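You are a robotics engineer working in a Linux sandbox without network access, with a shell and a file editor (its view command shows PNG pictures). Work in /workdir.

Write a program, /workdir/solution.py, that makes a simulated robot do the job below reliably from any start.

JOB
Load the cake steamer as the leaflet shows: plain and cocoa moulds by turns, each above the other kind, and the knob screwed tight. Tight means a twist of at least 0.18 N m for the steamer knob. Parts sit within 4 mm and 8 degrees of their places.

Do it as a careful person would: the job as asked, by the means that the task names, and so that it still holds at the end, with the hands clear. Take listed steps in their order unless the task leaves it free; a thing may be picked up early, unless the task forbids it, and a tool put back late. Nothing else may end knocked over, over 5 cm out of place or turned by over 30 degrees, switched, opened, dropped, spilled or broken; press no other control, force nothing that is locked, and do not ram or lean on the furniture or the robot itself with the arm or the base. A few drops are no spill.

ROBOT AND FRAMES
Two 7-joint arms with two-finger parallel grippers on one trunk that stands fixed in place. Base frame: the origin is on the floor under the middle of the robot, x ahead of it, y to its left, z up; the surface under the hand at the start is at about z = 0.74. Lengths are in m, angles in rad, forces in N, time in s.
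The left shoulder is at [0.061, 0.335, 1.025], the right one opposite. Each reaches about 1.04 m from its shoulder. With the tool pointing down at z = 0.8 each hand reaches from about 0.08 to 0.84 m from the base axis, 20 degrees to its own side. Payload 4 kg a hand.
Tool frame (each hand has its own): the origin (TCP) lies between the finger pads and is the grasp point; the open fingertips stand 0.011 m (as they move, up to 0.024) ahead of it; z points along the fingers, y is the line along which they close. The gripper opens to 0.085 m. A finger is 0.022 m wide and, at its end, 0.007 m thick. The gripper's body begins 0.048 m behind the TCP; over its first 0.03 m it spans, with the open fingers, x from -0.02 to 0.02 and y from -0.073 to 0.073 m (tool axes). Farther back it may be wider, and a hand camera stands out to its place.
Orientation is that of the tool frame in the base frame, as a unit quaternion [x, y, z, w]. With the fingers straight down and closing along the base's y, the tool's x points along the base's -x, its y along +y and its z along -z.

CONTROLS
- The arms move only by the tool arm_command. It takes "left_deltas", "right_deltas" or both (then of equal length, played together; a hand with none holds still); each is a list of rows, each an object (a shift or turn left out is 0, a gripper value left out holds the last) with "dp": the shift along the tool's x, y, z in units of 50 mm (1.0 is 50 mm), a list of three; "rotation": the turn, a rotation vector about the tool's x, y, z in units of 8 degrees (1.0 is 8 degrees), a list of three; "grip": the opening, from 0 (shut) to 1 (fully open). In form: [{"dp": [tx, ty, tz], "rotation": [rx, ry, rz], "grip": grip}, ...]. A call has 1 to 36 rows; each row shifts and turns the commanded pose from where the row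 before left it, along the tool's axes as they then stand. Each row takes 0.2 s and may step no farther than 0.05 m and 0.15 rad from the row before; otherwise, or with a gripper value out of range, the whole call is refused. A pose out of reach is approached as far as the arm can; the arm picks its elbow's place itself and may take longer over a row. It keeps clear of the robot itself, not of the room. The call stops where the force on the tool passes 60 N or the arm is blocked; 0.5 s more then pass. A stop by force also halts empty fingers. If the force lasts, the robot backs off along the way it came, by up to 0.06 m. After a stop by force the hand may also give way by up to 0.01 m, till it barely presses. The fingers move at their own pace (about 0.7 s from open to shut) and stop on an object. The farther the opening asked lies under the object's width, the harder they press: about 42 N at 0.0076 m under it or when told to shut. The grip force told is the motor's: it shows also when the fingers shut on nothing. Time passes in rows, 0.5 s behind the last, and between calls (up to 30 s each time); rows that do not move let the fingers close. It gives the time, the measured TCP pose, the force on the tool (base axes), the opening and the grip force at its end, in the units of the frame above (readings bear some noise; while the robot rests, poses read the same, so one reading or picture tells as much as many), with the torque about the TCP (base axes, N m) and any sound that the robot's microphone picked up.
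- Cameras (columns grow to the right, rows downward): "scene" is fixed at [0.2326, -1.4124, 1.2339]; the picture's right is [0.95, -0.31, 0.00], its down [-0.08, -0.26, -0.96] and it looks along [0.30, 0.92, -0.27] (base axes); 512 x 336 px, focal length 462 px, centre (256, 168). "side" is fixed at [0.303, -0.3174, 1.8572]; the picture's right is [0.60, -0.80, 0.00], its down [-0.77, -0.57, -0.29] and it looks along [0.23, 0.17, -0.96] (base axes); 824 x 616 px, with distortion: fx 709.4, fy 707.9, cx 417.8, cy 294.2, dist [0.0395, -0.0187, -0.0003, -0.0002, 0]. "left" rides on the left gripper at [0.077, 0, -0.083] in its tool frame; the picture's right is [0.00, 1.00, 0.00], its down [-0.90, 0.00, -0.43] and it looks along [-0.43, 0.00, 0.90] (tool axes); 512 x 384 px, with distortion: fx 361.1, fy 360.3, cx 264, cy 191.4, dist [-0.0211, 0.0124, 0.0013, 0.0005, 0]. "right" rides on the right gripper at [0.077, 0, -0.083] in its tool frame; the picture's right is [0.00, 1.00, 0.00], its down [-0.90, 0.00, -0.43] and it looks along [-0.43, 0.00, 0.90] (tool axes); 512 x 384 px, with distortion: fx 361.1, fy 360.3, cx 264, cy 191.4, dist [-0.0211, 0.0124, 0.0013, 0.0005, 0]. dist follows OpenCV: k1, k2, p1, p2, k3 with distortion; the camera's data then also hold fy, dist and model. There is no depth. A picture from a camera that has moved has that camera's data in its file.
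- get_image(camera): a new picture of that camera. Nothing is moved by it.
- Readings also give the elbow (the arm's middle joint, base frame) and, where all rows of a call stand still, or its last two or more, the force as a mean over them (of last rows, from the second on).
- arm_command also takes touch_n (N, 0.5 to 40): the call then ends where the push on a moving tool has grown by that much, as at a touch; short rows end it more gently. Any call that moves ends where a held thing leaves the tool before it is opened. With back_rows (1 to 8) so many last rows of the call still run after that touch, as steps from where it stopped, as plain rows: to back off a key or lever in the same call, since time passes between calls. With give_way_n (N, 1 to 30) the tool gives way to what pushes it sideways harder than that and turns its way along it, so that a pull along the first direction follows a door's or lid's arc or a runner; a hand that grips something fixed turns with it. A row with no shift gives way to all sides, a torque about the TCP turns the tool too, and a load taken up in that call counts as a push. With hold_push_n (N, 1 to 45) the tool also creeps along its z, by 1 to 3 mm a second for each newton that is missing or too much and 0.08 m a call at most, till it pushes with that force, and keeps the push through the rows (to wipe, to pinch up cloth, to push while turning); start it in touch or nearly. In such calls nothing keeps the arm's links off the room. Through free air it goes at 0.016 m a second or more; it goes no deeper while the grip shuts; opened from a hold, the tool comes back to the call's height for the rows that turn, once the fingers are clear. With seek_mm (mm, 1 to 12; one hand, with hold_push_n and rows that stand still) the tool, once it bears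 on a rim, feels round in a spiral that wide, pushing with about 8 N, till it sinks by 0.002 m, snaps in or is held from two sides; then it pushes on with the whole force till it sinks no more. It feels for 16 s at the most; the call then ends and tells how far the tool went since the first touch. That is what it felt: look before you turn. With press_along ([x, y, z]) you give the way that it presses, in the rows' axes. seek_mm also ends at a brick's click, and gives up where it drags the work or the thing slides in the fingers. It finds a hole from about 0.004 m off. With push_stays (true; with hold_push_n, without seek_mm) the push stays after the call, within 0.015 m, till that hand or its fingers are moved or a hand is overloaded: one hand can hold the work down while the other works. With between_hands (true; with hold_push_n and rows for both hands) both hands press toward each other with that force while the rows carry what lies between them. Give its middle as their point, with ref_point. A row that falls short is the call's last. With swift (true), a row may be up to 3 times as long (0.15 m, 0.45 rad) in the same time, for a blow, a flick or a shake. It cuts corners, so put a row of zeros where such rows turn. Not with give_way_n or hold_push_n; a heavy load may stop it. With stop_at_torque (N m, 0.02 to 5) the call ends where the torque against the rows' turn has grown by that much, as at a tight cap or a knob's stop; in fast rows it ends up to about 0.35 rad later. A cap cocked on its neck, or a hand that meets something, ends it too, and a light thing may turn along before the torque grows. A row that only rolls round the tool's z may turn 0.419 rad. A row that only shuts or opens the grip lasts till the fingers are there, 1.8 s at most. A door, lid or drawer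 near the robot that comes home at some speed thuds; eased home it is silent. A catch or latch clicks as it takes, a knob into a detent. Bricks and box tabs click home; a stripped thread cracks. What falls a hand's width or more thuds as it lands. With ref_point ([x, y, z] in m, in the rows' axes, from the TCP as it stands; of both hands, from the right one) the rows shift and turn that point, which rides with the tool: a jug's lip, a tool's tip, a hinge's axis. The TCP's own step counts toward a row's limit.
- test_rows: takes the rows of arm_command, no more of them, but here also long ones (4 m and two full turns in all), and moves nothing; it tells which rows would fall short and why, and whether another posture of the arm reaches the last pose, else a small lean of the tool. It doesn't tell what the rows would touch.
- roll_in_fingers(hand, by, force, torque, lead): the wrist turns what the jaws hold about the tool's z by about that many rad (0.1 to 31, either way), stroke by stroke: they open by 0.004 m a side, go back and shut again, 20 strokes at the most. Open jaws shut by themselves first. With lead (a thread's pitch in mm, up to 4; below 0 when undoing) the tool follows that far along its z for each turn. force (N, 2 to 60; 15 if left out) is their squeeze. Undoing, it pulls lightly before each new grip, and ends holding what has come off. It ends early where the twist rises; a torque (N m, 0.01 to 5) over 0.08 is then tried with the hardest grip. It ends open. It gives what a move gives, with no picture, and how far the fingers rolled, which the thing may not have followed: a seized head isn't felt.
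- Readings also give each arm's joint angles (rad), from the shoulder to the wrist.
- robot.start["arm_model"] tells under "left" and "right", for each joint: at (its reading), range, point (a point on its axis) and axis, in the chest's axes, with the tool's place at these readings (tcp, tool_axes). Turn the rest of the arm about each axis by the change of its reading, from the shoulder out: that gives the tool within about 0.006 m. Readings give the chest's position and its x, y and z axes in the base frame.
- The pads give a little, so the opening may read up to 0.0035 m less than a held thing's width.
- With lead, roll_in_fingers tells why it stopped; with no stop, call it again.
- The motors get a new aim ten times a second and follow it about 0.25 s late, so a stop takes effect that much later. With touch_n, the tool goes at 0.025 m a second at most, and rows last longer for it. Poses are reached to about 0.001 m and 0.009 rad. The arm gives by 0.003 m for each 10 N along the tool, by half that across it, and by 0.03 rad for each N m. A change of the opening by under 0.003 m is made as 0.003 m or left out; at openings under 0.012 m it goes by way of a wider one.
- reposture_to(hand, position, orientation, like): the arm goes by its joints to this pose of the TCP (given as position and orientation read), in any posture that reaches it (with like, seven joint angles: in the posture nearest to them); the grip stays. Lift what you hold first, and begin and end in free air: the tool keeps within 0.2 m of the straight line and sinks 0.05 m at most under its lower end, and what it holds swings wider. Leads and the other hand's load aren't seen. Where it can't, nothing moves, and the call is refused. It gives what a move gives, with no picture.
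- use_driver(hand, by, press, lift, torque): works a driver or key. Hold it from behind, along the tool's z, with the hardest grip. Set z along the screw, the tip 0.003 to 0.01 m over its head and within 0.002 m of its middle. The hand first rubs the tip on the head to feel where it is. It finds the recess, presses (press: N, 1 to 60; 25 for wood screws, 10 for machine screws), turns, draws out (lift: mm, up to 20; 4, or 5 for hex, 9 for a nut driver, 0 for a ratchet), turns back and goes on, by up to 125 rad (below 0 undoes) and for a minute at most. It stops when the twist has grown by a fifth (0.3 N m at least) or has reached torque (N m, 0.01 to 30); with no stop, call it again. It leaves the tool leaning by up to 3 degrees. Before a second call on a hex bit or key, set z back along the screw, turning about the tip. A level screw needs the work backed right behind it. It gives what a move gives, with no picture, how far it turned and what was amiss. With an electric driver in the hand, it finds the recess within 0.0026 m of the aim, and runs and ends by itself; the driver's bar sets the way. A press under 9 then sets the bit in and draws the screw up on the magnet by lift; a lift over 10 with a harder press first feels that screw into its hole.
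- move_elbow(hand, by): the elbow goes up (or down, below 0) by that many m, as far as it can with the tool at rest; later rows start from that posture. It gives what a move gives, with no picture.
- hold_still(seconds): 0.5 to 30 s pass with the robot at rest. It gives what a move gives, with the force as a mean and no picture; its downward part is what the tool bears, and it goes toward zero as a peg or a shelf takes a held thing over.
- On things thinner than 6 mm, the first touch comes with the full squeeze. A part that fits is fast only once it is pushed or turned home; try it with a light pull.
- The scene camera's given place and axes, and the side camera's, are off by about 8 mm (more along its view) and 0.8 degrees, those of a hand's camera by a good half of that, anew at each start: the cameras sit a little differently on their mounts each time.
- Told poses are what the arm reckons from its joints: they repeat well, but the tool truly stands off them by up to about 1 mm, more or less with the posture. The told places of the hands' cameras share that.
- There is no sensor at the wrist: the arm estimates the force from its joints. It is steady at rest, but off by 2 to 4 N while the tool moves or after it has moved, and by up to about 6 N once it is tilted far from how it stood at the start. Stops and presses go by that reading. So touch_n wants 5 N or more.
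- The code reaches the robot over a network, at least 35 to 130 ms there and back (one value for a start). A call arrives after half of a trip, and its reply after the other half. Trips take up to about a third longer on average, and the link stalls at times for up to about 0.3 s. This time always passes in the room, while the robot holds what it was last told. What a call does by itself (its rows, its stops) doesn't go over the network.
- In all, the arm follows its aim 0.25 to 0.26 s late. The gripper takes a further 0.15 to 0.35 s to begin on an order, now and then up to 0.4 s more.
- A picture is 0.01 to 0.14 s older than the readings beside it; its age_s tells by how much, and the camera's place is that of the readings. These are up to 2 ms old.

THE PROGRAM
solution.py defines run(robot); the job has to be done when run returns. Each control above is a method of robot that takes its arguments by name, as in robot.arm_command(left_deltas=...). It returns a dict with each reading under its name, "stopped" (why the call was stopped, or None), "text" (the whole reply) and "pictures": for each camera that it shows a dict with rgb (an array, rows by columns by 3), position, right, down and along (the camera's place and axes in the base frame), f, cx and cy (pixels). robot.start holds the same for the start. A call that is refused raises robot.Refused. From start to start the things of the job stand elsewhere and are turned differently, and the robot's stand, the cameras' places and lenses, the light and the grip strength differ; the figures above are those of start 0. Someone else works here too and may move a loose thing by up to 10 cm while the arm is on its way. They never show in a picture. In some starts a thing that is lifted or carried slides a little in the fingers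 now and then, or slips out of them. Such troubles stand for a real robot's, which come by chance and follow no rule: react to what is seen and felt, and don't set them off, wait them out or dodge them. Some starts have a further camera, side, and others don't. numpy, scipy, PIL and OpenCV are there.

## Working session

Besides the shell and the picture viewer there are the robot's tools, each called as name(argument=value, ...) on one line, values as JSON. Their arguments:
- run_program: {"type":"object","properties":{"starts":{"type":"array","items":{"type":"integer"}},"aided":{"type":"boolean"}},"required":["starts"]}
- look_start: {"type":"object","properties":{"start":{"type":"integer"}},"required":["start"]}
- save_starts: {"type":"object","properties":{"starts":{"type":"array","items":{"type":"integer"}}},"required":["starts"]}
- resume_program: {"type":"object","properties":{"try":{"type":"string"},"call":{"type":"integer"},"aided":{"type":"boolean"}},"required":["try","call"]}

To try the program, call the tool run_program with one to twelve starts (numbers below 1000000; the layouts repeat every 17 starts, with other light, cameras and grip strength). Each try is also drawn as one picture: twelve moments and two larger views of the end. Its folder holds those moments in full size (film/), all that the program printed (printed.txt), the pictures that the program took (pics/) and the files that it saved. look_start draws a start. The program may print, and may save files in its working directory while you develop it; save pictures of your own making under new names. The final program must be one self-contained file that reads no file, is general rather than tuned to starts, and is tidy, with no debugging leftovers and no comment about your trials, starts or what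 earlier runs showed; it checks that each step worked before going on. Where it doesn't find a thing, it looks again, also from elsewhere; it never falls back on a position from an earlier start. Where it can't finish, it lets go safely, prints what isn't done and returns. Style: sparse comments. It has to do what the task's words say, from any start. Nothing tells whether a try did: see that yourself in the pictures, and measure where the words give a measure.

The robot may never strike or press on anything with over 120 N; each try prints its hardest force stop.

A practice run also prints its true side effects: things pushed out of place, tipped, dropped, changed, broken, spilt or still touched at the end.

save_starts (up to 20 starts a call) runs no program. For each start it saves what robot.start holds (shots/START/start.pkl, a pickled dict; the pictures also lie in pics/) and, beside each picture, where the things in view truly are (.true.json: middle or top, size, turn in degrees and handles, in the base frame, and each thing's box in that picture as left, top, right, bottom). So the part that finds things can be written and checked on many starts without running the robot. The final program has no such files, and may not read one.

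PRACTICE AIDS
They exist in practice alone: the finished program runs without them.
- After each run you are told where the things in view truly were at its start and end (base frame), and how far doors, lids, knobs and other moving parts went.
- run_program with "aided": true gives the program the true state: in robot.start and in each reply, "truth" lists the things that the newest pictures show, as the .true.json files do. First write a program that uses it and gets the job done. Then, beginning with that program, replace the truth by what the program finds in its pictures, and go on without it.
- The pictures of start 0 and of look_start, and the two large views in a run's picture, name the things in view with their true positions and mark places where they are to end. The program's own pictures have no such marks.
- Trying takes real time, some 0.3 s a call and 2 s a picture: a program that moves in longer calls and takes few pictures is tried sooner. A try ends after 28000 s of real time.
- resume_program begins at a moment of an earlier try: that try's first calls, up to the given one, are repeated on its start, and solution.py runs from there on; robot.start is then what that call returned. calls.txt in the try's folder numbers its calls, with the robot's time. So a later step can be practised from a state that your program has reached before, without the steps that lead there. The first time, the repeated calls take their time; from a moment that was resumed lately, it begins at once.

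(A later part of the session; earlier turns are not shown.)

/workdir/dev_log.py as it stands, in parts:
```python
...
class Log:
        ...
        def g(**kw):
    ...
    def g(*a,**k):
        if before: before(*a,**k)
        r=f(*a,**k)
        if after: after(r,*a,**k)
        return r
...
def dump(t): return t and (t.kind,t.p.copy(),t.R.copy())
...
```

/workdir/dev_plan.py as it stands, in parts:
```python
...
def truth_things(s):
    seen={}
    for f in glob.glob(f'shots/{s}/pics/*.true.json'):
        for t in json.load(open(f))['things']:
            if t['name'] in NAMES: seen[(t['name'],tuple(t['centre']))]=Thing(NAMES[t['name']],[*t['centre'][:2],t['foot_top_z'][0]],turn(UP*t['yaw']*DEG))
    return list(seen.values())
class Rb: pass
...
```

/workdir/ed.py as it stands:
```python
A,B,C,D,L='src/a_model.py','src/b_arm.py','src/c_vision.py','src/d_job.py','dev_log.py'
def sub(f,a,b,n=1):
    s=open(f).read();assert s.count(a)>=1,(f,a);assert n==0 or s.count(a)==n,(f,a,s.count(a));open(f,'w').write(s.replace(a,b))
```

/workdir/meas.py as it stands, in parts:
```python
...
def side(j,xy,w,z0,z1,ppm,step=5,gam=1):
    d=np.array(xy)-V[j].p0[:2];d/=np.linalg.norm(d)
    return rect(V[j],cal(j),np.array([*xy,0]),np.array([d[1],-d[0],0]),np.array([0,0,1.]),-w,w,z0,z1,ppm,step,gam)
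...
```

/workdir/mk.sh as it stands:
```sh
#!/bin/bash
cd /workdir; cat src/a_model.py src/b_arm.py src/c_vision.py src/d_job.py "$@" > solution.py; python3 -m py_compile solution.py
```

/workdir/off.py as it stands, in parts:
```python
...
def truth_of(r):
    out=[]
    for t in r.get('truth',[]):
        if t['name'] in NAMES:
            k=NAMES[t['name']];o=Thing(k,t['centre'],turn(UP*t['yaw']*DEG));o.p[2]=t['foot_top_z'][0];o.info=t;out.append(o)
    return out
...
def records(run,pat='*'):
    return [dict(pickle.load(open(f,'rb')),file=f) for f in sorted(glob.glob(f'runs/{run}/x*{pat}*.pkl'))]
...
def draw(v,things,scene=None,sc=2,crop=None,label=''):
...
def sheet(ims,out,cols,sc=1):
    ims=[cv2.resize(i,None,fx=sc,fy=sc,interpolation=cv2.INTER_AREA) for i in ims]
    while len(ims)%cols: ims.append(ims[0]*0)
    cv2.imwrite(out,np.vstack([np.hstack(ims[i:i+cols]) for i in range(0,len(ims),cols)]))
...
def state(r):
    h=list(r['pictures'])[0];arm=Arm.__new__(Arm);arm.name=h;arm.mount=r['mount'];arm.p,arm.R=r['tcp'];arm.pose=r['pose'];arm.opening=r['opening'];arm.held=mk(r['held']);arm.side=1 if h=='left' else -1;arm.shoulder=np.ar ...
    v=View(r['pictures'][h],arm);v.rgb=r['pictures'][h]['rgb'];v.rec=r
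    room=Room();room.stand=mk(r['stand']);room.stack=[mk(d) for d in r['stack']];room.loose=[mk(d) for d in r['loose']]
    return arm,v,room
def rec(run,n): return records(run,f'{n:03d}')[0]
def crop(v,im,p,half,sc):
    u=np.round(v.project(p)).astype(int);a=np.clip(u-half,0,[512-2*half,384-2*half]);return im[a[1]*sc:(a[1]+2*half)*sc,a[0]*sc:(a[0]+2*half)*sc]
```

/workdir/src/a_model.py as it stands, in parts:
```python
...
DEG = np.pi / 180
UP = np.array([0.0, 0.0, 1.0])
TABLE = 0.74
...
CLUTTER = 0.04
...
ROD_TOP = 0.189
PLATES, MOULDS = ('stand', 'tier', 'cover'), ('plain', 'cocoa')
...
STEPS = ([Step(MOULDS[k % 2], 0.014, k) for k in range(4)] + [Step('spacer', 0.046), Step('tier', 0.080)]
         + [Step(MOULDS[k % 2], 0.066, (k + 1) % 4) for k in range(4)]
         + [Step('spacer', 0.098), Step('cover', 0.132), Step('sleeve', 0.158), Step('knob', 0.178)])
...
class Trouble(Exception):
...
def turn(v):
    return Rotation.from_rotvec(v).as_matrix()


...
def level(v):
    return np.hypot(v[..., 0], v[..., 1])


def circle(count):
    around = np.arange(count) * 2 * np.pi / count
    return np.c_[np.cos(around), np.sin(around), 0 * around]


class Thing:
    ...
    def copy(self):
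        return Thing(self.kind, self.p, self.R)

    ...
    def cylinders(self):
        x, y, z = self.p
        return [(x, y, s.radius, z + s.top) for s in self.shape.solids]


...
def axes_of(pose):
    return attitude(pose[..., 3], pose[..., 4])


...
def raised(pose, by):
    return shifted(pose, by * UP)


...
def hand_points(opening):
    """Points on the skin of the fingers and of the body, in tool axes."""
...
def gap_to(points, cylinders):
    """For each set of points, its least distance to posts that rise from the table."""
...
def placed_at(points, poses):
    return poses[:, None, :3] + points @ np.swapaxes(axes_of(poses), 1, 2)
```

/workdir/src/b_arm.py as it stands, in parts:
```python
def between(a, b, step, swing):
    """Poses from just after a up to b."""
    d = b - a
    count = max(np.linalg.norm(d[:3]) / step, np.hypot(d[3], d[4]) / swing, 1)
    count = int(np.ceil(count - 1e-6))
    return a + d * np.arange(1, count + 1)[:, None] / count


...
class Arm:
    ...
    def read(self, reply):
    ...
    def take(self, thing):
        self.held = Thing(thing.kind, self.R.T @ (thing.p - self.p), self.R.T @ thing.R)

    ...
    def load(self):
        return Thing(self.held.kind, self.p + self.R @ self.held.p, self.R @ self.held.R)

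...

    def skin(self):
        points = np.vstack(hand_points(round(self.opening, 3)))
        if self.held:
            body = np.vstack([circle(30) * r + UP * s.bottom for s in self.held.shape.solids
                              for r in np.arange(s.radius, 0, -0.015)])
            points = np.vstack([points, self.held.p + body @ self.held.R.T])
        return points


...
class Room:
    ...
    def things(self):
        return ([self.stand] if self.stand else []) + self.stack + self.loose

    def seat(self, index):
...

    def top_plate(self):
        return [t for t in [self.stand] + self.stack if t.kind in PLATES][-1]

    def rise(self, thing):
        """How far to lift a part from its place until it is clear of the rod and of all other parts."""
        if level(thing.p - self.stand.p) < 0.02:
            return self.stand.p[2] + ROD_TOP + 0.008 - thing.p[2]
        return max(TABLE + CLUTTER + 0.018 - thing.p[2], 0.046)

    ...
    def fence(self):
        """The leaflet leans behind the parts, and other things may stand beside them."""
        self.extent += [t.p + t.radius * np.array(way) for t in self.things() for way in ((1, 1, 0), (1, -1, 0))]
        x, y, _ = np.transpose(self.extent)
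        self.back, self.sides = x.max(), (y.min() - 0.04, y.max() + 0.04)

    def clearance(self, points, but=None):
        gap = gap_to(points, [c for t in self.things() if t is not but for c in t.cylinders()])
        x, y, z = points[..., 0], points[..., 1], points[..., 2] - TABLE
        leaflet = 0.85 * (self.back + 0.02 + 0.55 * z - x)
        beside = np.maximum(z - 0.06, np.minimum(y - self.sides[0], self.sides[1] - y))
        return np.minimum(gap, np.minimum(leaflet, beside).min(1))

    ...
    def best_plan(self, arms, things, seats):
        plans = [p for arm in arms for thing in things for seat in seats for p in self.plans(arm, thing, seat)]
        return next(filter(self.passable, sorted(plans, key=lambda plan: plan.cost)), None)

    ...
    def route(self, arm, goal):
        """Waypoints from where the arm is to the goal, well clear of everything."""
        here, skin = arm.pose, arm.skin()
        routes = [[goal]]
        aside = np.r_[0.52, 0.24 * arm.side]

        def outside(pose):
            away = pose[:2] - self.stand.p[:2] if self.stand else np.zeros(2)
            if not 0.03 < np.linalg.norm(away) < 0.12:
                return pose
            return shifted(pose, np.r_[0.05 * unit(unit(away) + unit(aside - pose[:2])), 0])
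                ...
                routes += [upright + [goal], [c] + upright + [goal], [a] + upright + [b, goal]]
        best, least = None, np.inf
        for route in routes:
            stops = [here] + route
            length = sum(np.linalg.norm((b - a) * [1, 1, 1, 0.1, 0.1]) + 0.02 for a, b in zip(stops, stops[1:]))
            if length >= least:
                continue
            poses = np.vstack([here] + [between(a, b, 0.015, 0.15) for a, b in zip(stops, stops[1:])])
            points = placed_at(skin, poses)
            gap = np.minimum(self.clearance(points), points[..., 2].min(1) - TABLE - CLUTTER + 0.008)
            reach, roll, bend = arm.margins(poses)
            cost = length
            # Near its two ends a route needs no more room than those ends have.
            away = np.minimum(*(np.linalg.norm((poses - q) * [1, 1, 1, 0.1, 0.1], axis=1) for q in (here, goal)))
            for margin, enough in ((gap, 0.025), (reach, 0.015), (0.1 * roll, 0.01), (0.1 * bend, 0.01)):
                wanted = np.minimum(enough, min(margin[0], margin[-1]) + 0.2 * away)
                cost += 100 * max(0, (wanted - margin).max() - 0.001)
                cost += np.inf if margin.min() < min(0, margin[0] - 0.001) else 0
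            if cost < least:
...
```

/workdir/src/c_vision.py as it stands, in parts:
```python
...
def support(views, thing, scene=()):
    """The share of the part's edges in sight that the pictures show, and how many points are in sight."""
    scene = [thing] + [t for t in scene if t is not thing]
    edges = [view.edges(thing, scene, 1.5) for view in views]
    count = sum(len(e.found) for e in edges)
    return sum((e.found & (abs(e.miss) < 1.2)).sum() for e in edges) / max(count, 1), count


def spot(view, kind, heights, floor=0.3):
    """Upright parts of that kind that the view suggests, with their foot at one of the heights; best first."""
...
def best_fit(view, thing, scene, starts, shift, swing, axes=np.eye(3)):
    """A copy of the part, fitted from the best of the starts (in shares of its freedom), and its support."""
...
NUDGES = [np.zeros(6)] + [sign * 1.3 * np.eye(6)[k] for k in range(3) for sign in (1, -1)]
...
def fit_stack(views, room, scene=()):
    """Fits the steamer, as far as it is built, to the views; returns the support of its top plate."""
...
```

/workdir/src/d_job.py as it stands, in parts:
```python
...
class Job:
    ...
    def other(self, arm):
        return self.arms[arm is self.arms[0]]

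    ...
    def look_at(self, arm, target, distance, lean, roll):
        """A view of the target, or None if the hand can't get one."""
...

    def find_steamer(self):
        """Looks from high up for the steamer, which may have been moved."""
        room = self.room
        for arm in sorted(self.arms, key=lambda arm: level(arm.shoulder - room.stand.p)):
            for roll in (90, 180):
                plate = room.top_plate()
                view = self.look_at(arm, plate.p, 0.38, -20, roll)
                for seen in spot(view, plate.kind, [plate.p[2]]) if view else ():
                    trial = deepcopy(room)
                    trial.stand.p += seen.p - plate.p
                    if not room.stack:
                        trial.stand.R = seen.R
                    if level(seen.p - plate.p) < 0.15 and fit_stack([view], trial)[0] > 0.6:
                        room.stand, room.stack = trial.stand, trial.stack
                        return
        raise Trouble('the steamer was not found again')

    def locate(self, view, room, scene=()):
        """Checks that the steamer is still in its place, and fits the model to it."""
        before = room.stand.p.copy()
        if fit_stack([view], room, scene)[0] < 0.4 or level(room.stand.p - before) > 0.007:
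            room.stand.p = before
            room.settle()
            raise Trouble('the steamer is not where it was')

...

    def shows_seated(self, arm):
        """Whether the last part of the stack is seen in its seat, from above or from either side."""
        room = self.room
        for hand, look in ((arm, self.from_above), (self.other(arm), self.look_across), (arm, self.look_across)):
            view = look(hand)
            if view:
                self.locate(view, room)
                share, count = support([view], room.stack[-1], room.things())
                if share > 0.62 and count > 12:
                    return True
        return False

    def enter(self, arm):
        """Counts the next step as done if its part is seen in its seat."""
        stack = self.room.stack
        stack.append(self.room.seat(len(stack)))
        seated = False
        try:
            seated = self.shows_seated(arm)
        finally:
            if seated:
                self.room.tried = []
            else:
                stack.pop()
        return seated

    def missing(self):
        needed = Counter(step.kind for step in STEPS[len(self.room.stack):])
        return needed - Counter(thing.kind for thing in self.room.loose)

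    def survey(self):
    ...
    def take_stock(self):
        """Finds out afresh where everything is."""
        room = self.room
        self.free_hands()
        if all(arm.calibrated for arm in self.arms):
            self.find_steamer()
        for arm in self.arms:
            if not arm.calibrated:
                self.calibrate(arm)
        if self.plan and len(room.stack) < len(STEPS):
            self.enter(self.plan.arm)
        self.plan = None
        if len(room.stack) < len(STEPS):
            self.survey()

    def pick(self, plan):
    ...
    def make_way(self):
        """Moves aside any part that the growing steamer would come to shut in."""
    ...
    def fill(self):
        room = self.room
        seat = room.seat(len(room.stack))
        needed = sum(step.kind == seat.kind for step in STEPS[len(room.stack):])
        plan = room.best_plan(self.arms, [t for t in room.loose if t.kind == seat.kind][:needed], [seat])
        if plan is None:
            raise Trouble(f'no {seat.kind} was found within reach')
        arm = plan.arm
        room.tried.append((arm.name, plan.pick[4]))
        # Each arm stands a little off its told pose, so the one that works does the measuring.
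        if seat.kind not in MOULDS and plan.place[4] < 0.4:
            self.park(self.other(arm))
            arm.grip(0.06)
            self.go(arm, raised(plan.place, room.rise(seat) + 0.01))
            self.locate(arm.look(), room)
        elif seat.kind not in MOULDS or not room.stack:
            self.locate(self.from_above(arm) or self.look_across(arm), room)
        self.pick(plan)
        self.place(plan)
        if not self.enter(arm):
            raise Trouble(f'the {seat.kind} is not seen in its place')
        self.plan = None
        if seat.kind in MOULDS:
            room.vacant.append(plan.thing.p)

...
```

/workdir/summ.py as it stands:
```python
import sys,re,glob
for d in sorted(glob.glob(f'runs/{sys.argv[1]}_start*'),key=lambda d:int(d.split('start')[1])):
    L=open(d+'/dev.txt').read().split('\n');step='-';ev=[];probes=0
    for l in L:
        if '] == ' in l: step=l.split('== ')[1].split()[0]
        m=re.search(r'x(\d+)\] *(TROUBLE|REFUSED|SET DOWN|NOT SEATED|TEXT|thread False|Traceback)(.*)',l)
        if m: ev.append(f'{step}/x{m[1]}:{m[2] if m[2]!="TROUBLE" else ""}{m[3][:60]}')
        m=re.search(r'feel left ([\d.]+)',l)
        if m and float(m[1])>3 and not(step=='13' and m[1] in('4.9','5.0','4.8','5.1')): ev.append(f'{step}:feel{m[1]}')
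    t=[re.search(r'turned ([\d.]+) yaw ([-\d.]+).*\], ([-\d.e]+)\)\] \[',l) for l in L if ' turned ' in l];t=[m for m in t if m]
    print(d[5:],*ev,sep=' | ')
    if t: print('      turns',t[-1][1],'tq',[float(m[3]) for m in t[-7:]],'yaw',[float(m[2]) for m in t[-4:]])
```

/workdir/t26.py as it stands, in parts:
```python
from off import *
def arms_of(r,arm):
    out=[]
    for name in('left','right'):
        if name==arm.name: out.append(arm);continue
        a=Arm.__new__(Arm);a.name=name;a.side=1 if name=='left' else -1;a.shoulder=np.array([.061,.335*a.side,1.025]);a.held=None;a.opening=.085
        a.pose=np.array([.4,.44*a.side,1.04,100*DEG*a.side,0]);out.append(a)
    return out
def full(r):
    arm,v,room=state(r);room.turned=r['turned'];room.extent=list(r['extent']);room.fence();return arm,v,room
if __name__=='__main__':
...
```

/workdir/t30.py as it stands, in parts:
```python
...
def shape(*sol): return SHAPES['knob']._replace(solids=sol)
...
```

View /workdir/v.png

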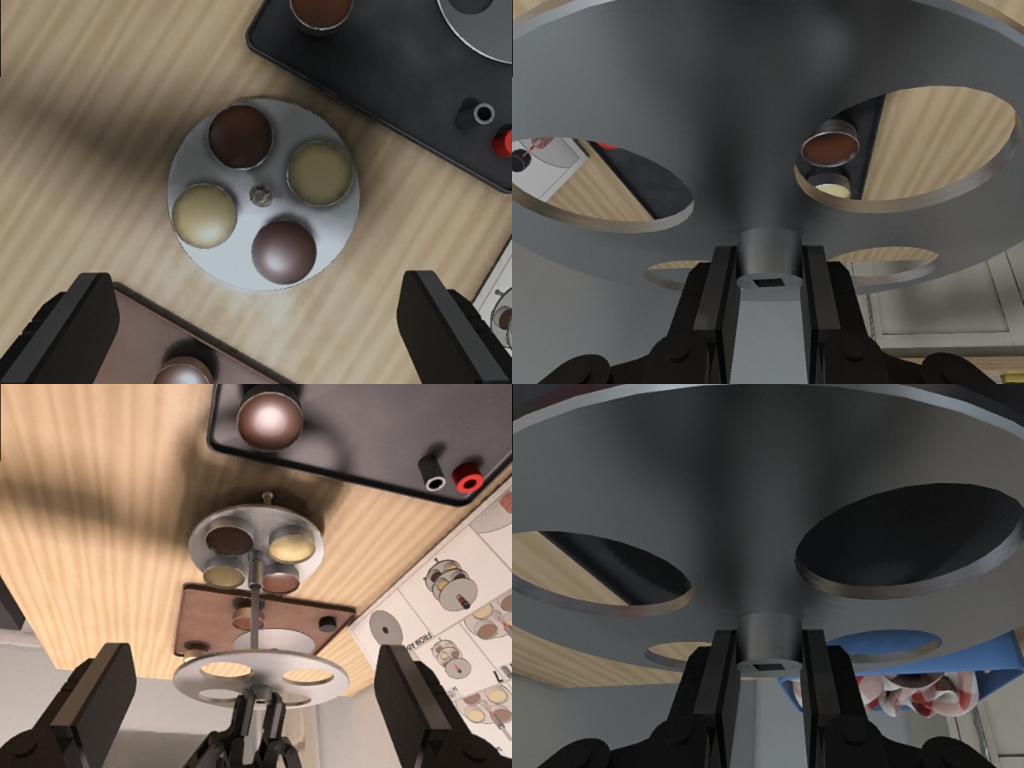

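```bash
cd /workdir && cat moves.py | head -20; python3 moves.py 025_start16 025_start10 025_start6 025_start13 2>&1 | cut -c1-200 | head -30; cat > t34.py <<'EOF'
from t26 import *
r=rec('025_start16',75);arm,v,room=full(r)
L=pickle.load(open('runs/025_start16/log.pkl','rb'))
r0=L[215][2];p=np.array(r0['right_position']);R=Rotation.from_quat(r0['right_orientation']).as_matrix()
skin=arm.skin();nf=len(hand_points(round(arm.opening,3))[0]);nb=len(hand_points(round(arm.opening,3))[1])
for row in L[216][1]['right_deltas']:
    p=p+R@np.array(row['dp'])*.05;R=R@turn(np.array(row['rotation'])*8*DEG);pts=(p+skin@R.T)
    print(np.round(p,3),[round(float(gap_to(q[None],room.stand.cylinders())[0]),3) for q in(pts[:nf],pts[nf:nf+nb],pts[nf+nb:])],np.round(p-.3095*R[:,2],3))
print(L[215][2]['right_joint angles'],L[215][2]['right_elbow'],L[216][2]['right_joint angles'],L[216][2]['right_elbow'])
EOF
python3 t34.py
```

```text
import pickle,numpy as np,glob,sys
for run in sys.argv[1:]:
    try: L=pickle.load(open(f'runs/{run}/log.pkl','rb'))
    except Exception as e: print(run,e);continue
    print(run,len(L))
    known=[]
    for i,(k,kw,r) in enumerate(L[:330]):
        tr=r.get('truth',[])
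        for t in tr:
            if 'foot_top_z' not in t or t['foot_top_z'][0]>.748 or 'leaflet' in t['name']: continue
            c=np.array(t['centre'])
            if not any(n==t['name'] and np.linalg.norm(c-q)<.006 for n,q in known):
                known.append((t['name'],c))
                pr=[x for x in L[:i+1] if 'left_position' in x[2]][-2:]
                if (i>57 or 'stand' in t['name']): print('  ',i+1,t['name'],c,t['yaw'],[(x[2]['t'],np.round(x[2]['left_position'],2).tolist(),np.round(x[2]['right_position'],2).tolist()) for x in pr][-1:])
025_start16 300
   1 steamer stand [ 0.555 -0.049  0.834] 5.0 [(3.5, [0.4, 0.44, 1.04], [0.45, -0.11, 1.07])]
   84 cocoa batter mould [0.621 0.134 0.76 ] -90.0 [(160.2, [0.4, 0.44, 1.04], [0.6, 0.12, 0.84])]
   217 steamer stand [ 0.549 -0.057  0.834] 5.0 [(384.4, [0.4, 0.44, 1.04], [0.55, -0.06, 0.97])]
025_start10 528
   1 steamer stand [ 0.601 -0.125  0.834] -94.0 [(3.1, [0.4, 0.44, 1.04], [0.49, -0.23, 1.07])]
   179 steamer stand [ 0.592 -0.168  0.834] -93.0 [(345.8, [0.4, 0.44, 1.04], [0.6, -0.13, 0.97])]
025_start6 559
   1 steamer stand [ 0.603 -0.083  0.834] 91.0 [(3.5, [0.4, 0.44, 1.04], [0.44, -0.14, 1.11])]
   103 plain batter mould [ 0.56  -0.455  0.76 ] -14.0 [(176.9, [0.4, 0.44, 1.04], [0.53, -0.45, 0.84])]
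025_start13 542
   1 steamer stand [0.646 0.002 0.834] 97.0 [(3.6, [0.4, 0.44, 1.04], [0.44, -0.12, 1.09])]
   5 steamer stand [0.559 0.014 0.834] 97.0 [(15.7, [0.56, -0.0, 0.96], [0.4, -0.44, 1.04])]
[0.664 0.249 0.857] [0.1, 0.1, 0.1] [0.635 0.076 1.112]
[0.664 0.249 0.883] [0.1, 0.1, 0.1] [0.635 0.076 1.138]
[0.664 0.249 0.91 ] [0.1, 0.1, 0.1] [0.635 0.076 1.165]
[0.664 0.249 0.91 ] [0.1, 0.1, 0.1] [0.635 0.076 1.165]
[0.653 0.219 0.916] [0.1, 0.1, 0.1] [0.626 0.045 1.171]
[0.642 0.188 0.922] [0.1, 0.1, 0.1] [0.617 0.014 1.177]
[0.632 0.158 0.928] [0.1, 0.083, 0.1] [ 0.607 -0.016  1.183]
[0.621 0.127 0.934] [0.1, 0.059, 0.1] [ 0.598 -0.047  1.189]
[0.61  0.097 0.94 ] [0.1, 0.037, 0.1] [ 0.588 -0.078  1.195]
[0.599 0.066 0.946] [0.1, 0.033, 0.041] [ 0.579 -0.108  1.201]
[0.588 0.036 0.952] [0.065, 0.051, 0.013] [ 0.57  -0.139  1.207]
[0.577 0.006 0.958] [0.043, 0.059, 0.005] [ 0.56  -0.169  1.213]
[ 0.566 -0.025  0.964] [0.028, 0.066, 0.005] [ 0.551 -0.2    1.219]
[ 0.555 -0.055  0.97 ] [0.017, 0.1, 0.011] [ 0.541 -0.23   1.225]
[0.63, 1.241, 0.077, 0.578, -0.607, 0.955, -2.098] [0.3848, -0.1, 1.1611] [0.161, 0.552, -0.065, 1.553, -0.675, 0.963, -1.489] [0.2781, -0.3002, 1.3831]
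```

```bash
cd /workdir && cat > t35.py <<'EOF'
from t26 import *
def dense(arm):
    s=arm.held.shape.solids[0];g=np.mgrid[-.085:.086:.002,-.085:.086:.002].reshape(2,-1).T;g=g[np.hypot(*g.T)<s.radius]
    return arm.held.p+np.c_[g,0*g[:,0]]@arm.held.R.T
for run in sys.argv[1:]:
    L=pickle.load(open(f'runs/{run}/log.pkl','rb'));out=[]
    for r in records(run,'place'):
        if not r['held'] or r['held'][0] not in PLATES: continue
        arm,v,room=state(r);h=arm.name;c=r['call']-2
        if len(L[c][1].get(h+'_deltas',[]))<6: continue
        r0=L[c-1][2];p=np.array(r0[h+'_position']);R=Rotation.from_quat(r0[h+'_orientation']).as_matrix();pts=dense(arm);g=[]
        for row in L[c][1][h+'_deltas']:
            for k in range(4):
                p=p+R@np.array(row['dp'])*.05/4;R=R@turn(np.array(row['rotation'])*2*DEG);g.append(gap_to((p+pts@R.T)[None],room.stand.cylinders())[0])
        out.append(f'{arm.held.kind} {min(g)*1e3:.0f}')
    print(run,out)
EOF
python3 t35.py $(cd runs; ls -d 025*)
cat > t36.py <<'EOF'
from off import *
ims=[]
for run in('025_start12','025_start13'):
    for n in(54,55,56):
        r=rec(run,n);arm,v,room=state(r);fit_stack([v],room);s=room.stack[-1];sh,c=support([v],s,room.things())
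        im=crop(v,draw(v,[s],room.things(),sc=5),s.p+UP*.017,40,5).copy();cv2.putText(im,f'{run[9:]} {r["tag"]} {sh:.2f}/{c}',(5,22),0,.7,(0,255,255),2);ims.append(im)
sheet(ims,'v.png',3)
EOF
python3 t36.py
```

```text
025_start0 ['tier 7', 'cover 7']
025_start1 ['tier 6', 'cover 8']
025_start10 ['tier -2', 'tier 8', 'cover 8']
025_start11 ['tier 7', 'cover 8']
025_start12 ['tier 9', 'cover 8']
025_start13 ['tier 10', 'cover 8']
025_start14 ['tier 8', 'cover 7']
025_start15 ['tier 8', 'cover 7']
025_start16 ['tier -2']
025_start6 ['tier 7', 'cover 8']
025_start8 ['tier 8', 'cover 7']
025_start9 ['tier 8', 'cover 7']
```

View /workdir/v.png

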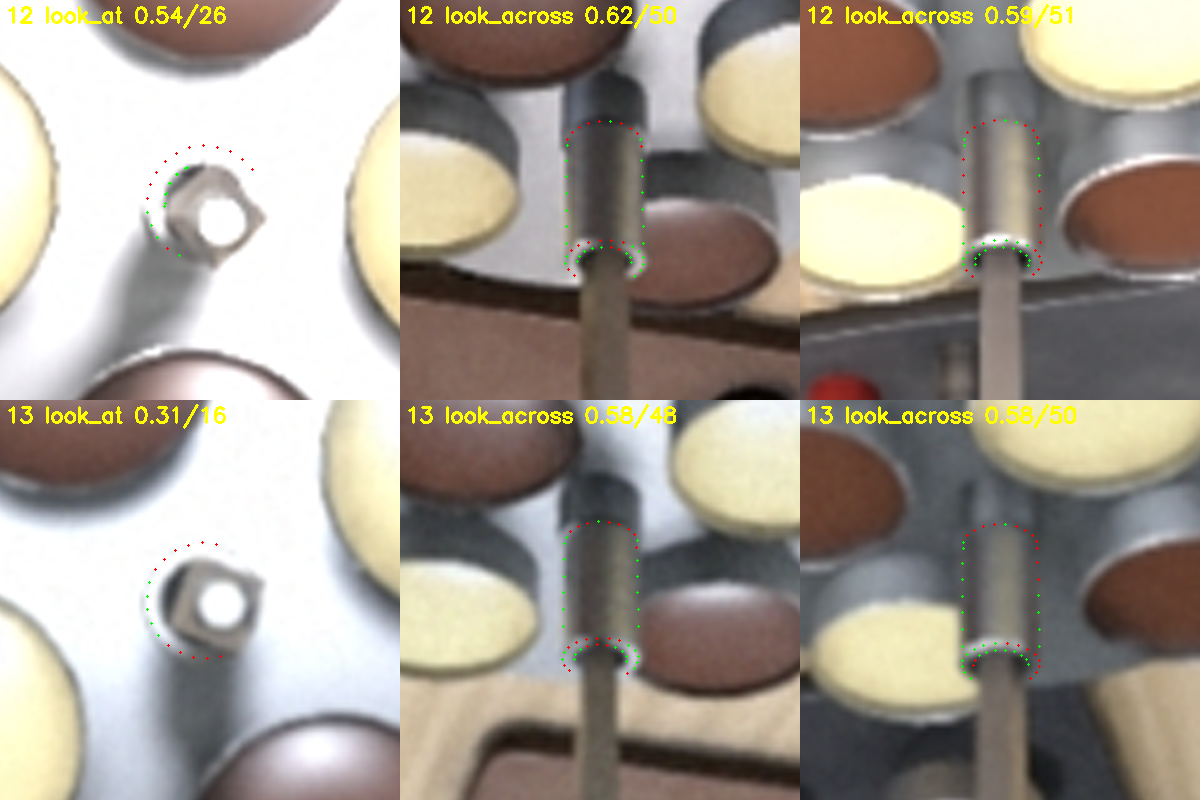

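```bash
cd /workdir && cat > t37.py <<'EOF'
from off import *
from multiprocessing import Pool
def job(run):
    out=[]
    for r in records(run,'look_a'):
        if not r['stand'] or r['turned']>0: continue
        arm,v,room=state(r)
        if r['tag']=='look_at' and not(r['pose'][2]>.96 and level(r['pose'][:2]-room.stand.p[:2])<.05 and abs(r['pose'][4]/DEG+25)<2): continue
        T=truth_of(r);st=[t for t in T if t.kind=='stand']
        if not st or level(st[0].p-room.stand.p)>.004: continue
        for extra in(0,1):
            t=deepcopy(room)
            if extra:
                if len(t.stack)==14: continue
                t.stack.append(t.seat(len(t.stack)))
            if not t.stack: continue
            s=t.stack[-1];there=any(q.kind==s.kind and np.linalg.norm(q.p-s.p)<.008 for q in T)
            if there and extra==0 and r['tag']=='look_at' and s.kind in MOULDS and len(out)%2: continue
            top=fit_stack([v],t)[0];sh,c=support([v],s,t.things());out.append((s.kind if s.kind not in MOULDS else 'mould',r['tag'],there,sh,c,top))
    return out
if __name__=='__main__':
    res=sum(Pool(2).map(job,[d[5:] for d in sorted(glob.glob('runs/025_start*'))]),[]);pickle.dump(res,open('/tmp/t37.pkl','wb'))
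    for k in('mould','spacer','tier','cover','sleeve','knob'):
        for tag in('look_at','look_across'):
            o=[]
            for there,q in((True,[0,10,50]),(False,[50,90,100])):
                a=[x for x in res if x[:3]==(k,tag,there) and x[4]>12]
                if a: o.append(f'{"in " if there else "out"} n={len(a)} {np.round(np.percentile([x[3] for x in a],q),2)} cnt {min(x[4] for x in a)}')
            print(k,tag,*o,sep=' | ')
EOF
./mk.sh; time python3 t37.py
```

```text
mould | look_at | in  n=100 [0.72 0.84 0.94] cnt 53 | out n=147 [0.19 0.26 0.36] cnt 61
mould | look_across | in  n=46 [0.41 0.58 0.75] cnt 29 | out n=2 [0.22 0.22 0.22] cnt 49
spacer | look_at | in  n=34 [0.31 0.55 0.78] cnt 16 | out n=37 [0.21 0.49 0.89] cnt 16
spacer | look_across | in  n=73 [0.06 0.12 0.52] cnt 43 | out n=25 [0.17 0.25 0.44] cnt 39
tier | look_at | in  n=11 [0.88 0.89 0.9 ] cnt 596 | out n=26 [0.26 0.31 0.32] cnt 603
tier | look_across | in  n=11 [0.51 0.57 0.7 ] cnt 448 | out n=17 [0.13 0.18 0.21] cnt 440
cover | look_at | in  n=11 [0.93 0.96 0.97] cnt 259 | out n=11 [0.13 0.24 0.25] cnt 252
cover | look_across | in  n=33 [0.64 0.7  0.8 ] cnt 232 | out n=11 [0.16 0.19 0.23] cnt 225
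sleeve | look_at | in  n=11 [0.85 0.9  0.96] cnt 76 | out n=11 [0.34 0.57 0.6 ] cnt 72
sleeve | look_across | in  n=24 [0.33 0.46 0.67] cnt 62 | out n=11 [0.22 0.28 0.33] cnt 62
knob | look_at | out n=11 [0.   0.02 0.09] cnt 56
knob | look_across | out n=13 [0.23 0.34 0.39] cnt 55
real	1m45.367s
user	3m27.950s
sys	0m0.431s
```

```bash
cd /workdir && cat > t38.py <<'EOF'
from off import *
from multiprocessing import Pool
def job(run):
    out=[]
    for r in records(run,'look_across'):
        if not r['stand'] or r['turned']>0: continue
        arm,v,room=state(r)
        T=truth_of(r);st=[t for t in T if t.kind=='stand']
        if not st or level(st[0].p-room.stand.p)>.004: continue
        for extra in(0,1):
            t=deepcopy(room)
            if extra:
                if len(t.stack)==14: continue
                t.stack.append(t.seat(len(t.stack)))
            if not t.stack or t.stack[-1].kind not in('spacer','sleeve'): continue
            s=t.stack[-1];there=any(q.kind==s.kind and np.linalg.norm(q.p-s.p)<.008 for q in T)
            if any(level(q.p-s.p)<.03 and 0.01<q.p[2]-s.p[2]<.045 for q in T) or (there and extra): continue
            fit_stack([v],t);sh,c=support([v],s,t.things())
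            seen,s2=best_fit(v,s,t.things()[:-len(t.loose)-1 or None] if 0 else [t.stand]+t.stack[:-1],NUDGES,.0007,0)
            out.append((s.kind,len(t.stack),there,sh,s2))
    return out
if __name__=='__main__':
    res=sum(Pool(2).map(job,[d[5:] for d in sorted(glob.glob('runs/02[35]_start*'))]),[])
    for n in(5,11,13):
        for there in(True,False):
            a=np.array([x[3:] for x in res if x[1:3]==(n,there)]);print(n,there,len(a),np.round(np.percentile(a[:,0],[0,10,50,90,100]),2),np.round(np.percentile(a[:,1],[0,10,50,90,100]),2))
EOF
python3 t38.py
```

```text
5 True 27 [0.41 0.56 0.63 0.71 0.77] [0.38 0.57 0.65 0.74 0.8 ]
5 False 22 [0.08 0.12 0.2  0.33 0.45] [0.08 0.12 0.18 0.3  0.47]
11 True 19 [0.25 0.46 0.62 0.66 0.73] [0.33 0.48 0.62 0.68 0.78]
11 False 19 [0.08 0.09 0.15 0.22 0.23] [0.08 0.09 0.15 0.22 0.24]Traceback (most recent call last):
  File "/workdir/t38.py", line 26, in <module>
    a=np.array([x[3:] for x in res if x[1:3]==(n,there)]);print(n,there,len(a),np.round(np.percentile(a[:,0],[0,10,50,90,100]),2),np.round(np.percentile(a[:,1],[0,10,50,90,100]),2))
                                                                                                      ~^^^^^
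IndexError: too many indices for array: array is 1-dimensional, but 2 were indexed
```

```bash
cd /workdir && python3 - <<'EOF'
from ed import *
sub(B,'''    def skin(self):
        points = np.vstack(hand_points(round(self.opening, 3)))
        if self.held:
            body = np.vstack([circle(30) * r + UP * s.bottom for s in self.held.shape.solids
                              for r in np.arange(s.radius, 0, -0.015)])
            points = np.vstack([points, self.held.p + body @ self.held.R.T])
        return points
''','''    def skins(self):
        """Points on the hand and on its load, each with the radius of a post that might pass between them."""
        skins = [(np.vstack(hand_points(round(self.opening, 3))), 0)]
        if self.held:
            body = np.vstack([circle(36) * r + UP * s.bottom for s in self.held.shape.solids
                              for r in np.arange(s.radius, 0, -0.015)])
            skins.append((self.held.p + body @ self.held.R.T, 0.014))
        return skins
''')
sub(B,'''    def clearance(self, points, but=None):
        gap = gap_to(points, [c for t in self.things() if t is not but for c in t.cylinders()])
''','''    def clearance(self, points, but=None, thinnest=0):
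        gap = gap_to(points, [(x, y, max(r, thinnest), top) for t in self.things() if t is not but
                              for x, y, r, top in t.cylinders()])
''')
sub(B,"here, skin = arm.pose, arm.skin()","here, skins = arm.pose, arm.skins()")
sub(B,'''            points = placed_at(skin, poses)
            gap = np.minimum(self.clearance(points), points[..., 2].min(1) - TABLE - CLUTTER + 0.008)
''','''            gap = np.inf
            for skin, thinnest in skins:
                points = placed_at(skin, poses)
                gap = np.minimum(gap, self.clearance(points, thinnest=thinnest))
                gap = np.minimum(gap, points[..., 2].min(1) - TABLE - CLUTTER + 0.008)
''')
sub(B,"return self.stand.p[2] + ROD_TOP + 0.008 - thing.p[2]","return self.stand.p[2] + ROD_TOP + (0.015 if thing.kind in PLATES else 0.010) - thing.p[2]")
sub(B,'''    def top_plate(self):''','''    def grown(self):
        """A copy with the next part in its seat."""
        room = deepcopy(self)
        room.stack += [room.seat(index) for index in range(len(STEPS))[len(room.stack):][:1]]
        return room

    def top_plate(self):''')
s=open(D).read();i=s.index('    def find_steamer(self):');j=s.index('    def locate(')
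s=s[:i]+'''    def find_steamer(self):
        """Looks from high up for the steamer, which may have been moved and may hold one more part."""
        room = self.room
        for arm in sorted(self.arms, key=lambda arm: level(arm.shoulder - room.stand.p)):
            for roll in (90, 180):
                view = self.look_at(arm, room.top_plate().p, 0.38, -20, roll)
                for model in (room, room.grown()) if view else ():
                    plate = model.top_plate()
                    for seen in spot(view, plate.kind, [plate.p[2]]):
                        trial = deepcopy(model)
                        trial.stand.p += seen.p - plate.p
                        if not room.stack:
                            trial.stand.R = seen.R
                        if level(seen.p - plate.p) < 0.15 and fit_stack([view], trial)[0] > 0.6:
                            room.stand, room.stack = trial.stand, trial.stack[:len(room.stack)]
                            return
        raise Trouble('the steamer was not found again')

'''+s[j:]
i=s.index('    def shows_seated(self, arm):');j=s.index('    def missing(')
s=s[:i]+'''    def shows_seated(self, arm):
        """Whether the last part of the stack is seen in its seat, from above or from either side."""
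        room = self.room
        looks = [(arm, self.from_above, 0.7), (self.other(arm), self.look_across, 0.48), (arm, self.look_across, 0.48)]
        # From above, the rod hides a spacer.
        for hand, look, enough in looks[room.stack[-1].kind == 'spacer':]:
            view, trial = look(hand), deepcopy(room)
            if view and fit_stack([view], trial)[0] > 0.4 and level(trial.stand.p - room.stand.p) < 0.007:
                share, count = support([view], trial.stack[-1], trial.things())
                if share > enough and count > 12:
                    room.stand, room.stack[:] = trial.stand, trial.stack
                    return True
        return False

    def enter(self, arm):
        """Counts the next step as done if its part is seen in its seat."""
        room, seated = self.room, False
        room.stack.append(room.seat(len(room.stack)))
        try:
            seated = self.shows_seated(arm)
        finally:
            if seated:
                room.tried = []
            else:
                room.stack.pop()
        return seated

'''+s[j:]
open(D,'w').write(s)
sub(D,'''        if self.plan and len(room.stack) < len(STEPS):
            self.enter(self.plan.arm)
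        self.plan = None
        if len(room.stack) < len(STEPS):
            self.survey()
''','''        # A part that has left the fingers may be in its seat after all.
        if self.plan and len(room.stack) < len(STEPS):
            self.enter(self.plan.arm)
        if len(room.stack) < len(STEPS):
            self.survey()
        if not self.missing():
            self.plan = None
''')
EOF
./mk.sh; cat dev_plan.py | head -50
```

```text
import pickle,json,glob,time,sys
from solution import *
NAMES={'plain batter mould':'plain','cocoa batter mould':'cocoa','spacer tube':'spacer','steamer tier':'tier','drip cover':'cover','grip sleeve':'sleeve','steamer knob':'knob','steamer stand':'stand'}
def truth_things(s):
    seen={}
    for f in glob.glob(f'shots/{s}/pics/*.true.json'):
        for t in json.load(open(f))['things']:
            if t['name'] in NAMES: seen[(t['name'],tuple(t['centre']))]=Thing(NAMES[t['name']],[*t['centre'][:2],t['foot_top_z'][0]],turn(UP*t['yaw']*DEG))
    return list(seen.values())
class Rb: pass
if __name__=='__main__':
  for s in map(int,sys.argv[1:]):
    rb=Rb();rb.start=pickle.load(open(f'shots/{s}/start.pkl','rb'))
    arms=[Arm(rb,'left'),Arm(rb,'right')];room=Room();T=truth_things(s)
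    room.stand=st=[t for t in T if t.kind=='stand'][0];room.loose=[t for t in T if t.kind!='stand'];room.fence()
    R=turn(UP*wrap(st.yaw,np.pi/2));steps=[]
    for lv,z in enumerate((.014,.066)):
        for k in (0,3,1,2): steps.append(Thing(('plain','cocoa')[(k+lv)%2],st.p+R@np.r_[HOLES[k][:2],0]+UP*z))
        steps+= [Thing('spacer',st.p+UP*.046),Thing('tier',st.p+UP*.080,R)] if lv==0 else [Thing('spacer',st.p+UP*.098),Thing('cover',st.p+UP*.132),Thing('sleeve',st.p+UP*.158),Thing('knob',st.p+UP*.178)]
    print('== start',s,st.p,round(wrap(st.yaw,np.pi/2)/DEG))
    for seat in steps:
        t0=time.time();rise=.046 if seat.kind in('plain','cocoa') else st.p[2]+ROD_TOP+.012-seat.p[2]
        P=[p for a in arms for t in room.loose if t.kind==seat.kind for p in room.plans(a,t,seat,rise)]
        if not P: print(seat.kind,'NONE');continue
        p=min(P,key=lambda p:p.cost);w=seat.shape.width
        g1=[int(1e3*room.clearance(placed_at(q,p.pick[None]),p.thing)[0]) for q in hand_points(round(w+.012,3))];g2=[int(1e3*room.clearance(placed_at(q,p.place[None]))[0]) for q in hand_points(round(w+.006,3))]
        print(f'{seat.kind:7s}{p.arm.name:6s} cost {p.cost:.2f} lean {p.pick[4]/DEG:4.0f} h {p.pick[3]/DEG:5.0f}->{p.place[3]/DEG:5.0f} gap {g1} {g2} reach {p.arm.margins(p.pick)[0]*1e3:4.0f} {p.arm.margins(raised(p.place,rise))[0]*1e3:4.0f} t {time.time()-t0:.1f}')
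        room.loose.remove(p.thing);room.stack.append(seat);p.arm.pose=p.place
```

```bash
cd /workdir && python3 - <<'EOF'
from ed import *
sub(D,'''        if self.plan and len(room.stack) < len(STEPS):
            self.enter(self.plan.arm)
''','''        if self.plan:
            self.enter(self.plan.arm)
''')
sub(D,'''            if seated:
                room.tried = []
''','''            if seated:
                self.plan, room.tried = None, []
''')
sub(D,'''            raise Trouble(f'the {seat.kind} is not seen in its place')
        self.plan = None
''','''            raise Trouble(f'the {seat.kind} is not seen in its place')
''')
EOF
./mk.sh; cat > t39.py <<'EOF'
from dev_plan import *
from multiprocessing import Pool
def sim(arg):
    s,shift=arg
    rb=Rb();rb.start=pickle.load(open(f'shots/{s}/start.pkl','rb'));job=Job(rb);room=job.room;T=truth_things(s)
    room.stand=[t for t in T if t.kind=='stand'][0];room.loose=[t for t in T if t.kind!='stand'];room.stand.p[:2]+=shift;room.fence()
    if any(level(t.p-room.stand.p)<t.radius+.087 for t in room.loose): return None
    for a in job.arms: a.pose=a.home;a.opening=.085
    out=[]
    def pick(p): room.loose.remove(p.thing);job.plan=p
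    def set_down(arm,spot,h): room.loose.append(spot);out.append('aside:'+spot.kind)
    job.pick,job.set_down=pick,set_down
    for i in range(14):
        job.make_way();seat=room.seat(i)
        p=room.best_plan(job.arms,[t for t in room.loose if t.kind==seat.kind],[seat])
        if p is None: out.append(f'{i}{seat.kind}:NONE');room.stack.append(seat);continue
        if seat.kind in PLATES:
            arm=copy(p.arm);arm.p,arm.R=p.pick[:3],axes_of(p.pick);arm.take(p.thing);arm.pose,arm.opening=raised(p.pick,room.rise(p.thing)),p.thing.shape.width
            room.loose.remove(p.thing);st=[arm.pose]+room.route(arm,raised(p.place,room.rise(seat)));room.loose.append(p.thing)
            poses=np.vstack([between(a,b,.004,.05) for a,b in zip(st,st[1:])]);g=np.mgrid[-.085:.086:.003,-.085:.086:.003].reshape(2,-1).T;g=g[np.hypot(*g.T)<.085]
            gap=gap_to(placed_at(arm.held.p+np.c_[g,0*g[:,0]]@arm.held.R.T,poses),room.stand.cylinders()).min()
            out.append(f'{seat.kind} {p.arm.name[0]}{p.pick[4]/DEG:.0f} c{p.cost:.1f} gap{gap*1e3:.0f}')
        elif p.cost>3: out.append(f'{i}{seat.kind} c{p.cost:.1f}')
        room.loose.remove(p.thing);room.stack.append(seat);p.arm.pose=p.place
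        if seat.kind in MOULDS: room.vacant.append(p.thing.p)
    return s,shift,np.round(room.stand.p[:2],2),out
if __name__=='__main__':
    args=[(s,(0,0)) for s in range(17)] if len(sys.argv)<2 else [(s,tuple(np.round(.09*np.array([np.cos(a+s),np.sin(a+s)]),3).tolist())) for s in range(17) for a in np.arange(0,6.2,.8)]
    for r in Pool(2).imap(sim,args):
        if r and (len(sys.argv)<2 or any('NONE' in o for o in r[3])): print(*r,flush=True)
EOF
time python3 t39.py
```

```text
0 (0, 0) [ 0.65 -0.14] ['tier r35 c1.3 gap15', 'cover r-20 c0.5 gap15']
1 (0, 0) [ 0.68 -0.04] ['aside:knob', 'tier l-32 c1.8 gap15', 'cover r-20 c0.5 gap15']
2 (0, 0) [ 0.62 -0.06] ['tier l35 c1.5 gap15', 'cover r-20 c0.5 gap15']
3 (0, 0) [ 0.65 -0.08] ['tier l-32 c1.7 gap15', 'cover r-20 c0.5 gap15']
4 (0, 0) [ 0.67 -0.06] ['tier l-32 c1.7 gap15', 'cover r-20 c0.6 gap15']
5 (0, 0) [ 0.65 -0.  ] ['tier l35 c1.6 gap15', 'cover r-20 c0.5 gap15']
6 (0, 0) [ 0.6  -0.08] ['tier l-32 c1.7 gap15', 'cover r-20 c0.5 gap15']
7 (0, 0) [ 0.54 -0.06] ['tier l35 c1.6 gap15', 'cover r-20 c0.5 gap15']
8 (0, 0) [0.63 0.03] ['tier l35 c1.8 gap14', 'cover r-20 c0.5 gap15']
9 (0, 0) [ 0.65 -0.05] ['tier l-32 c1.7 gap15', 'cover r-20 c0.5 gap15']
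10 (0, 0) [ 0.6  -0.12] ['tier r35 c1.3 gap15', 'cover r-20 c0.5 gap15']
11 (0, 0) [ 0.62 -0.09] ['aside:sleeve', 'tier l35 c1.5 gap15', 'cover r-20 c0.5 gap15']
12 (0, 0) [ 0.62 -0.01] ['tier l35 c1.4 gap15', 'cover r-20 c0.5 gap15']
13 (0, 0) [0.65 0.  ] ['tier l-32 c1.8 gap15', 'cover r-20 c0.6 gap15']
14 (0, 0) [ 0.62 -0.06] ['tier l35 c1.7 gap15', 'cover r-20 c0.5 gap15']
15 (0, 0) [ 0.6  -0.06] ['tier l-32 c1.7 gap15', 'cover r-20 c0.5 gap15']
16 (0, 0) [ 0.56 -0.05] ['tier l-32 c1.7 gap15', 'cover r-20 c0.5 gap15']
real	2m14.285s
user	4m24.659s
sys	0m0.870s
```

```bash
cd /workdir && mkdir -p plan && cp solution.py dev_plan.py t39.py plan/ && ln -sfn ../shots plan/shots && (cd plan && nohup nice python3 t39.py moved > ../t39.out 2>&1 &) ; ./mk.sh dev_log.py
```

```text
(no output)
```

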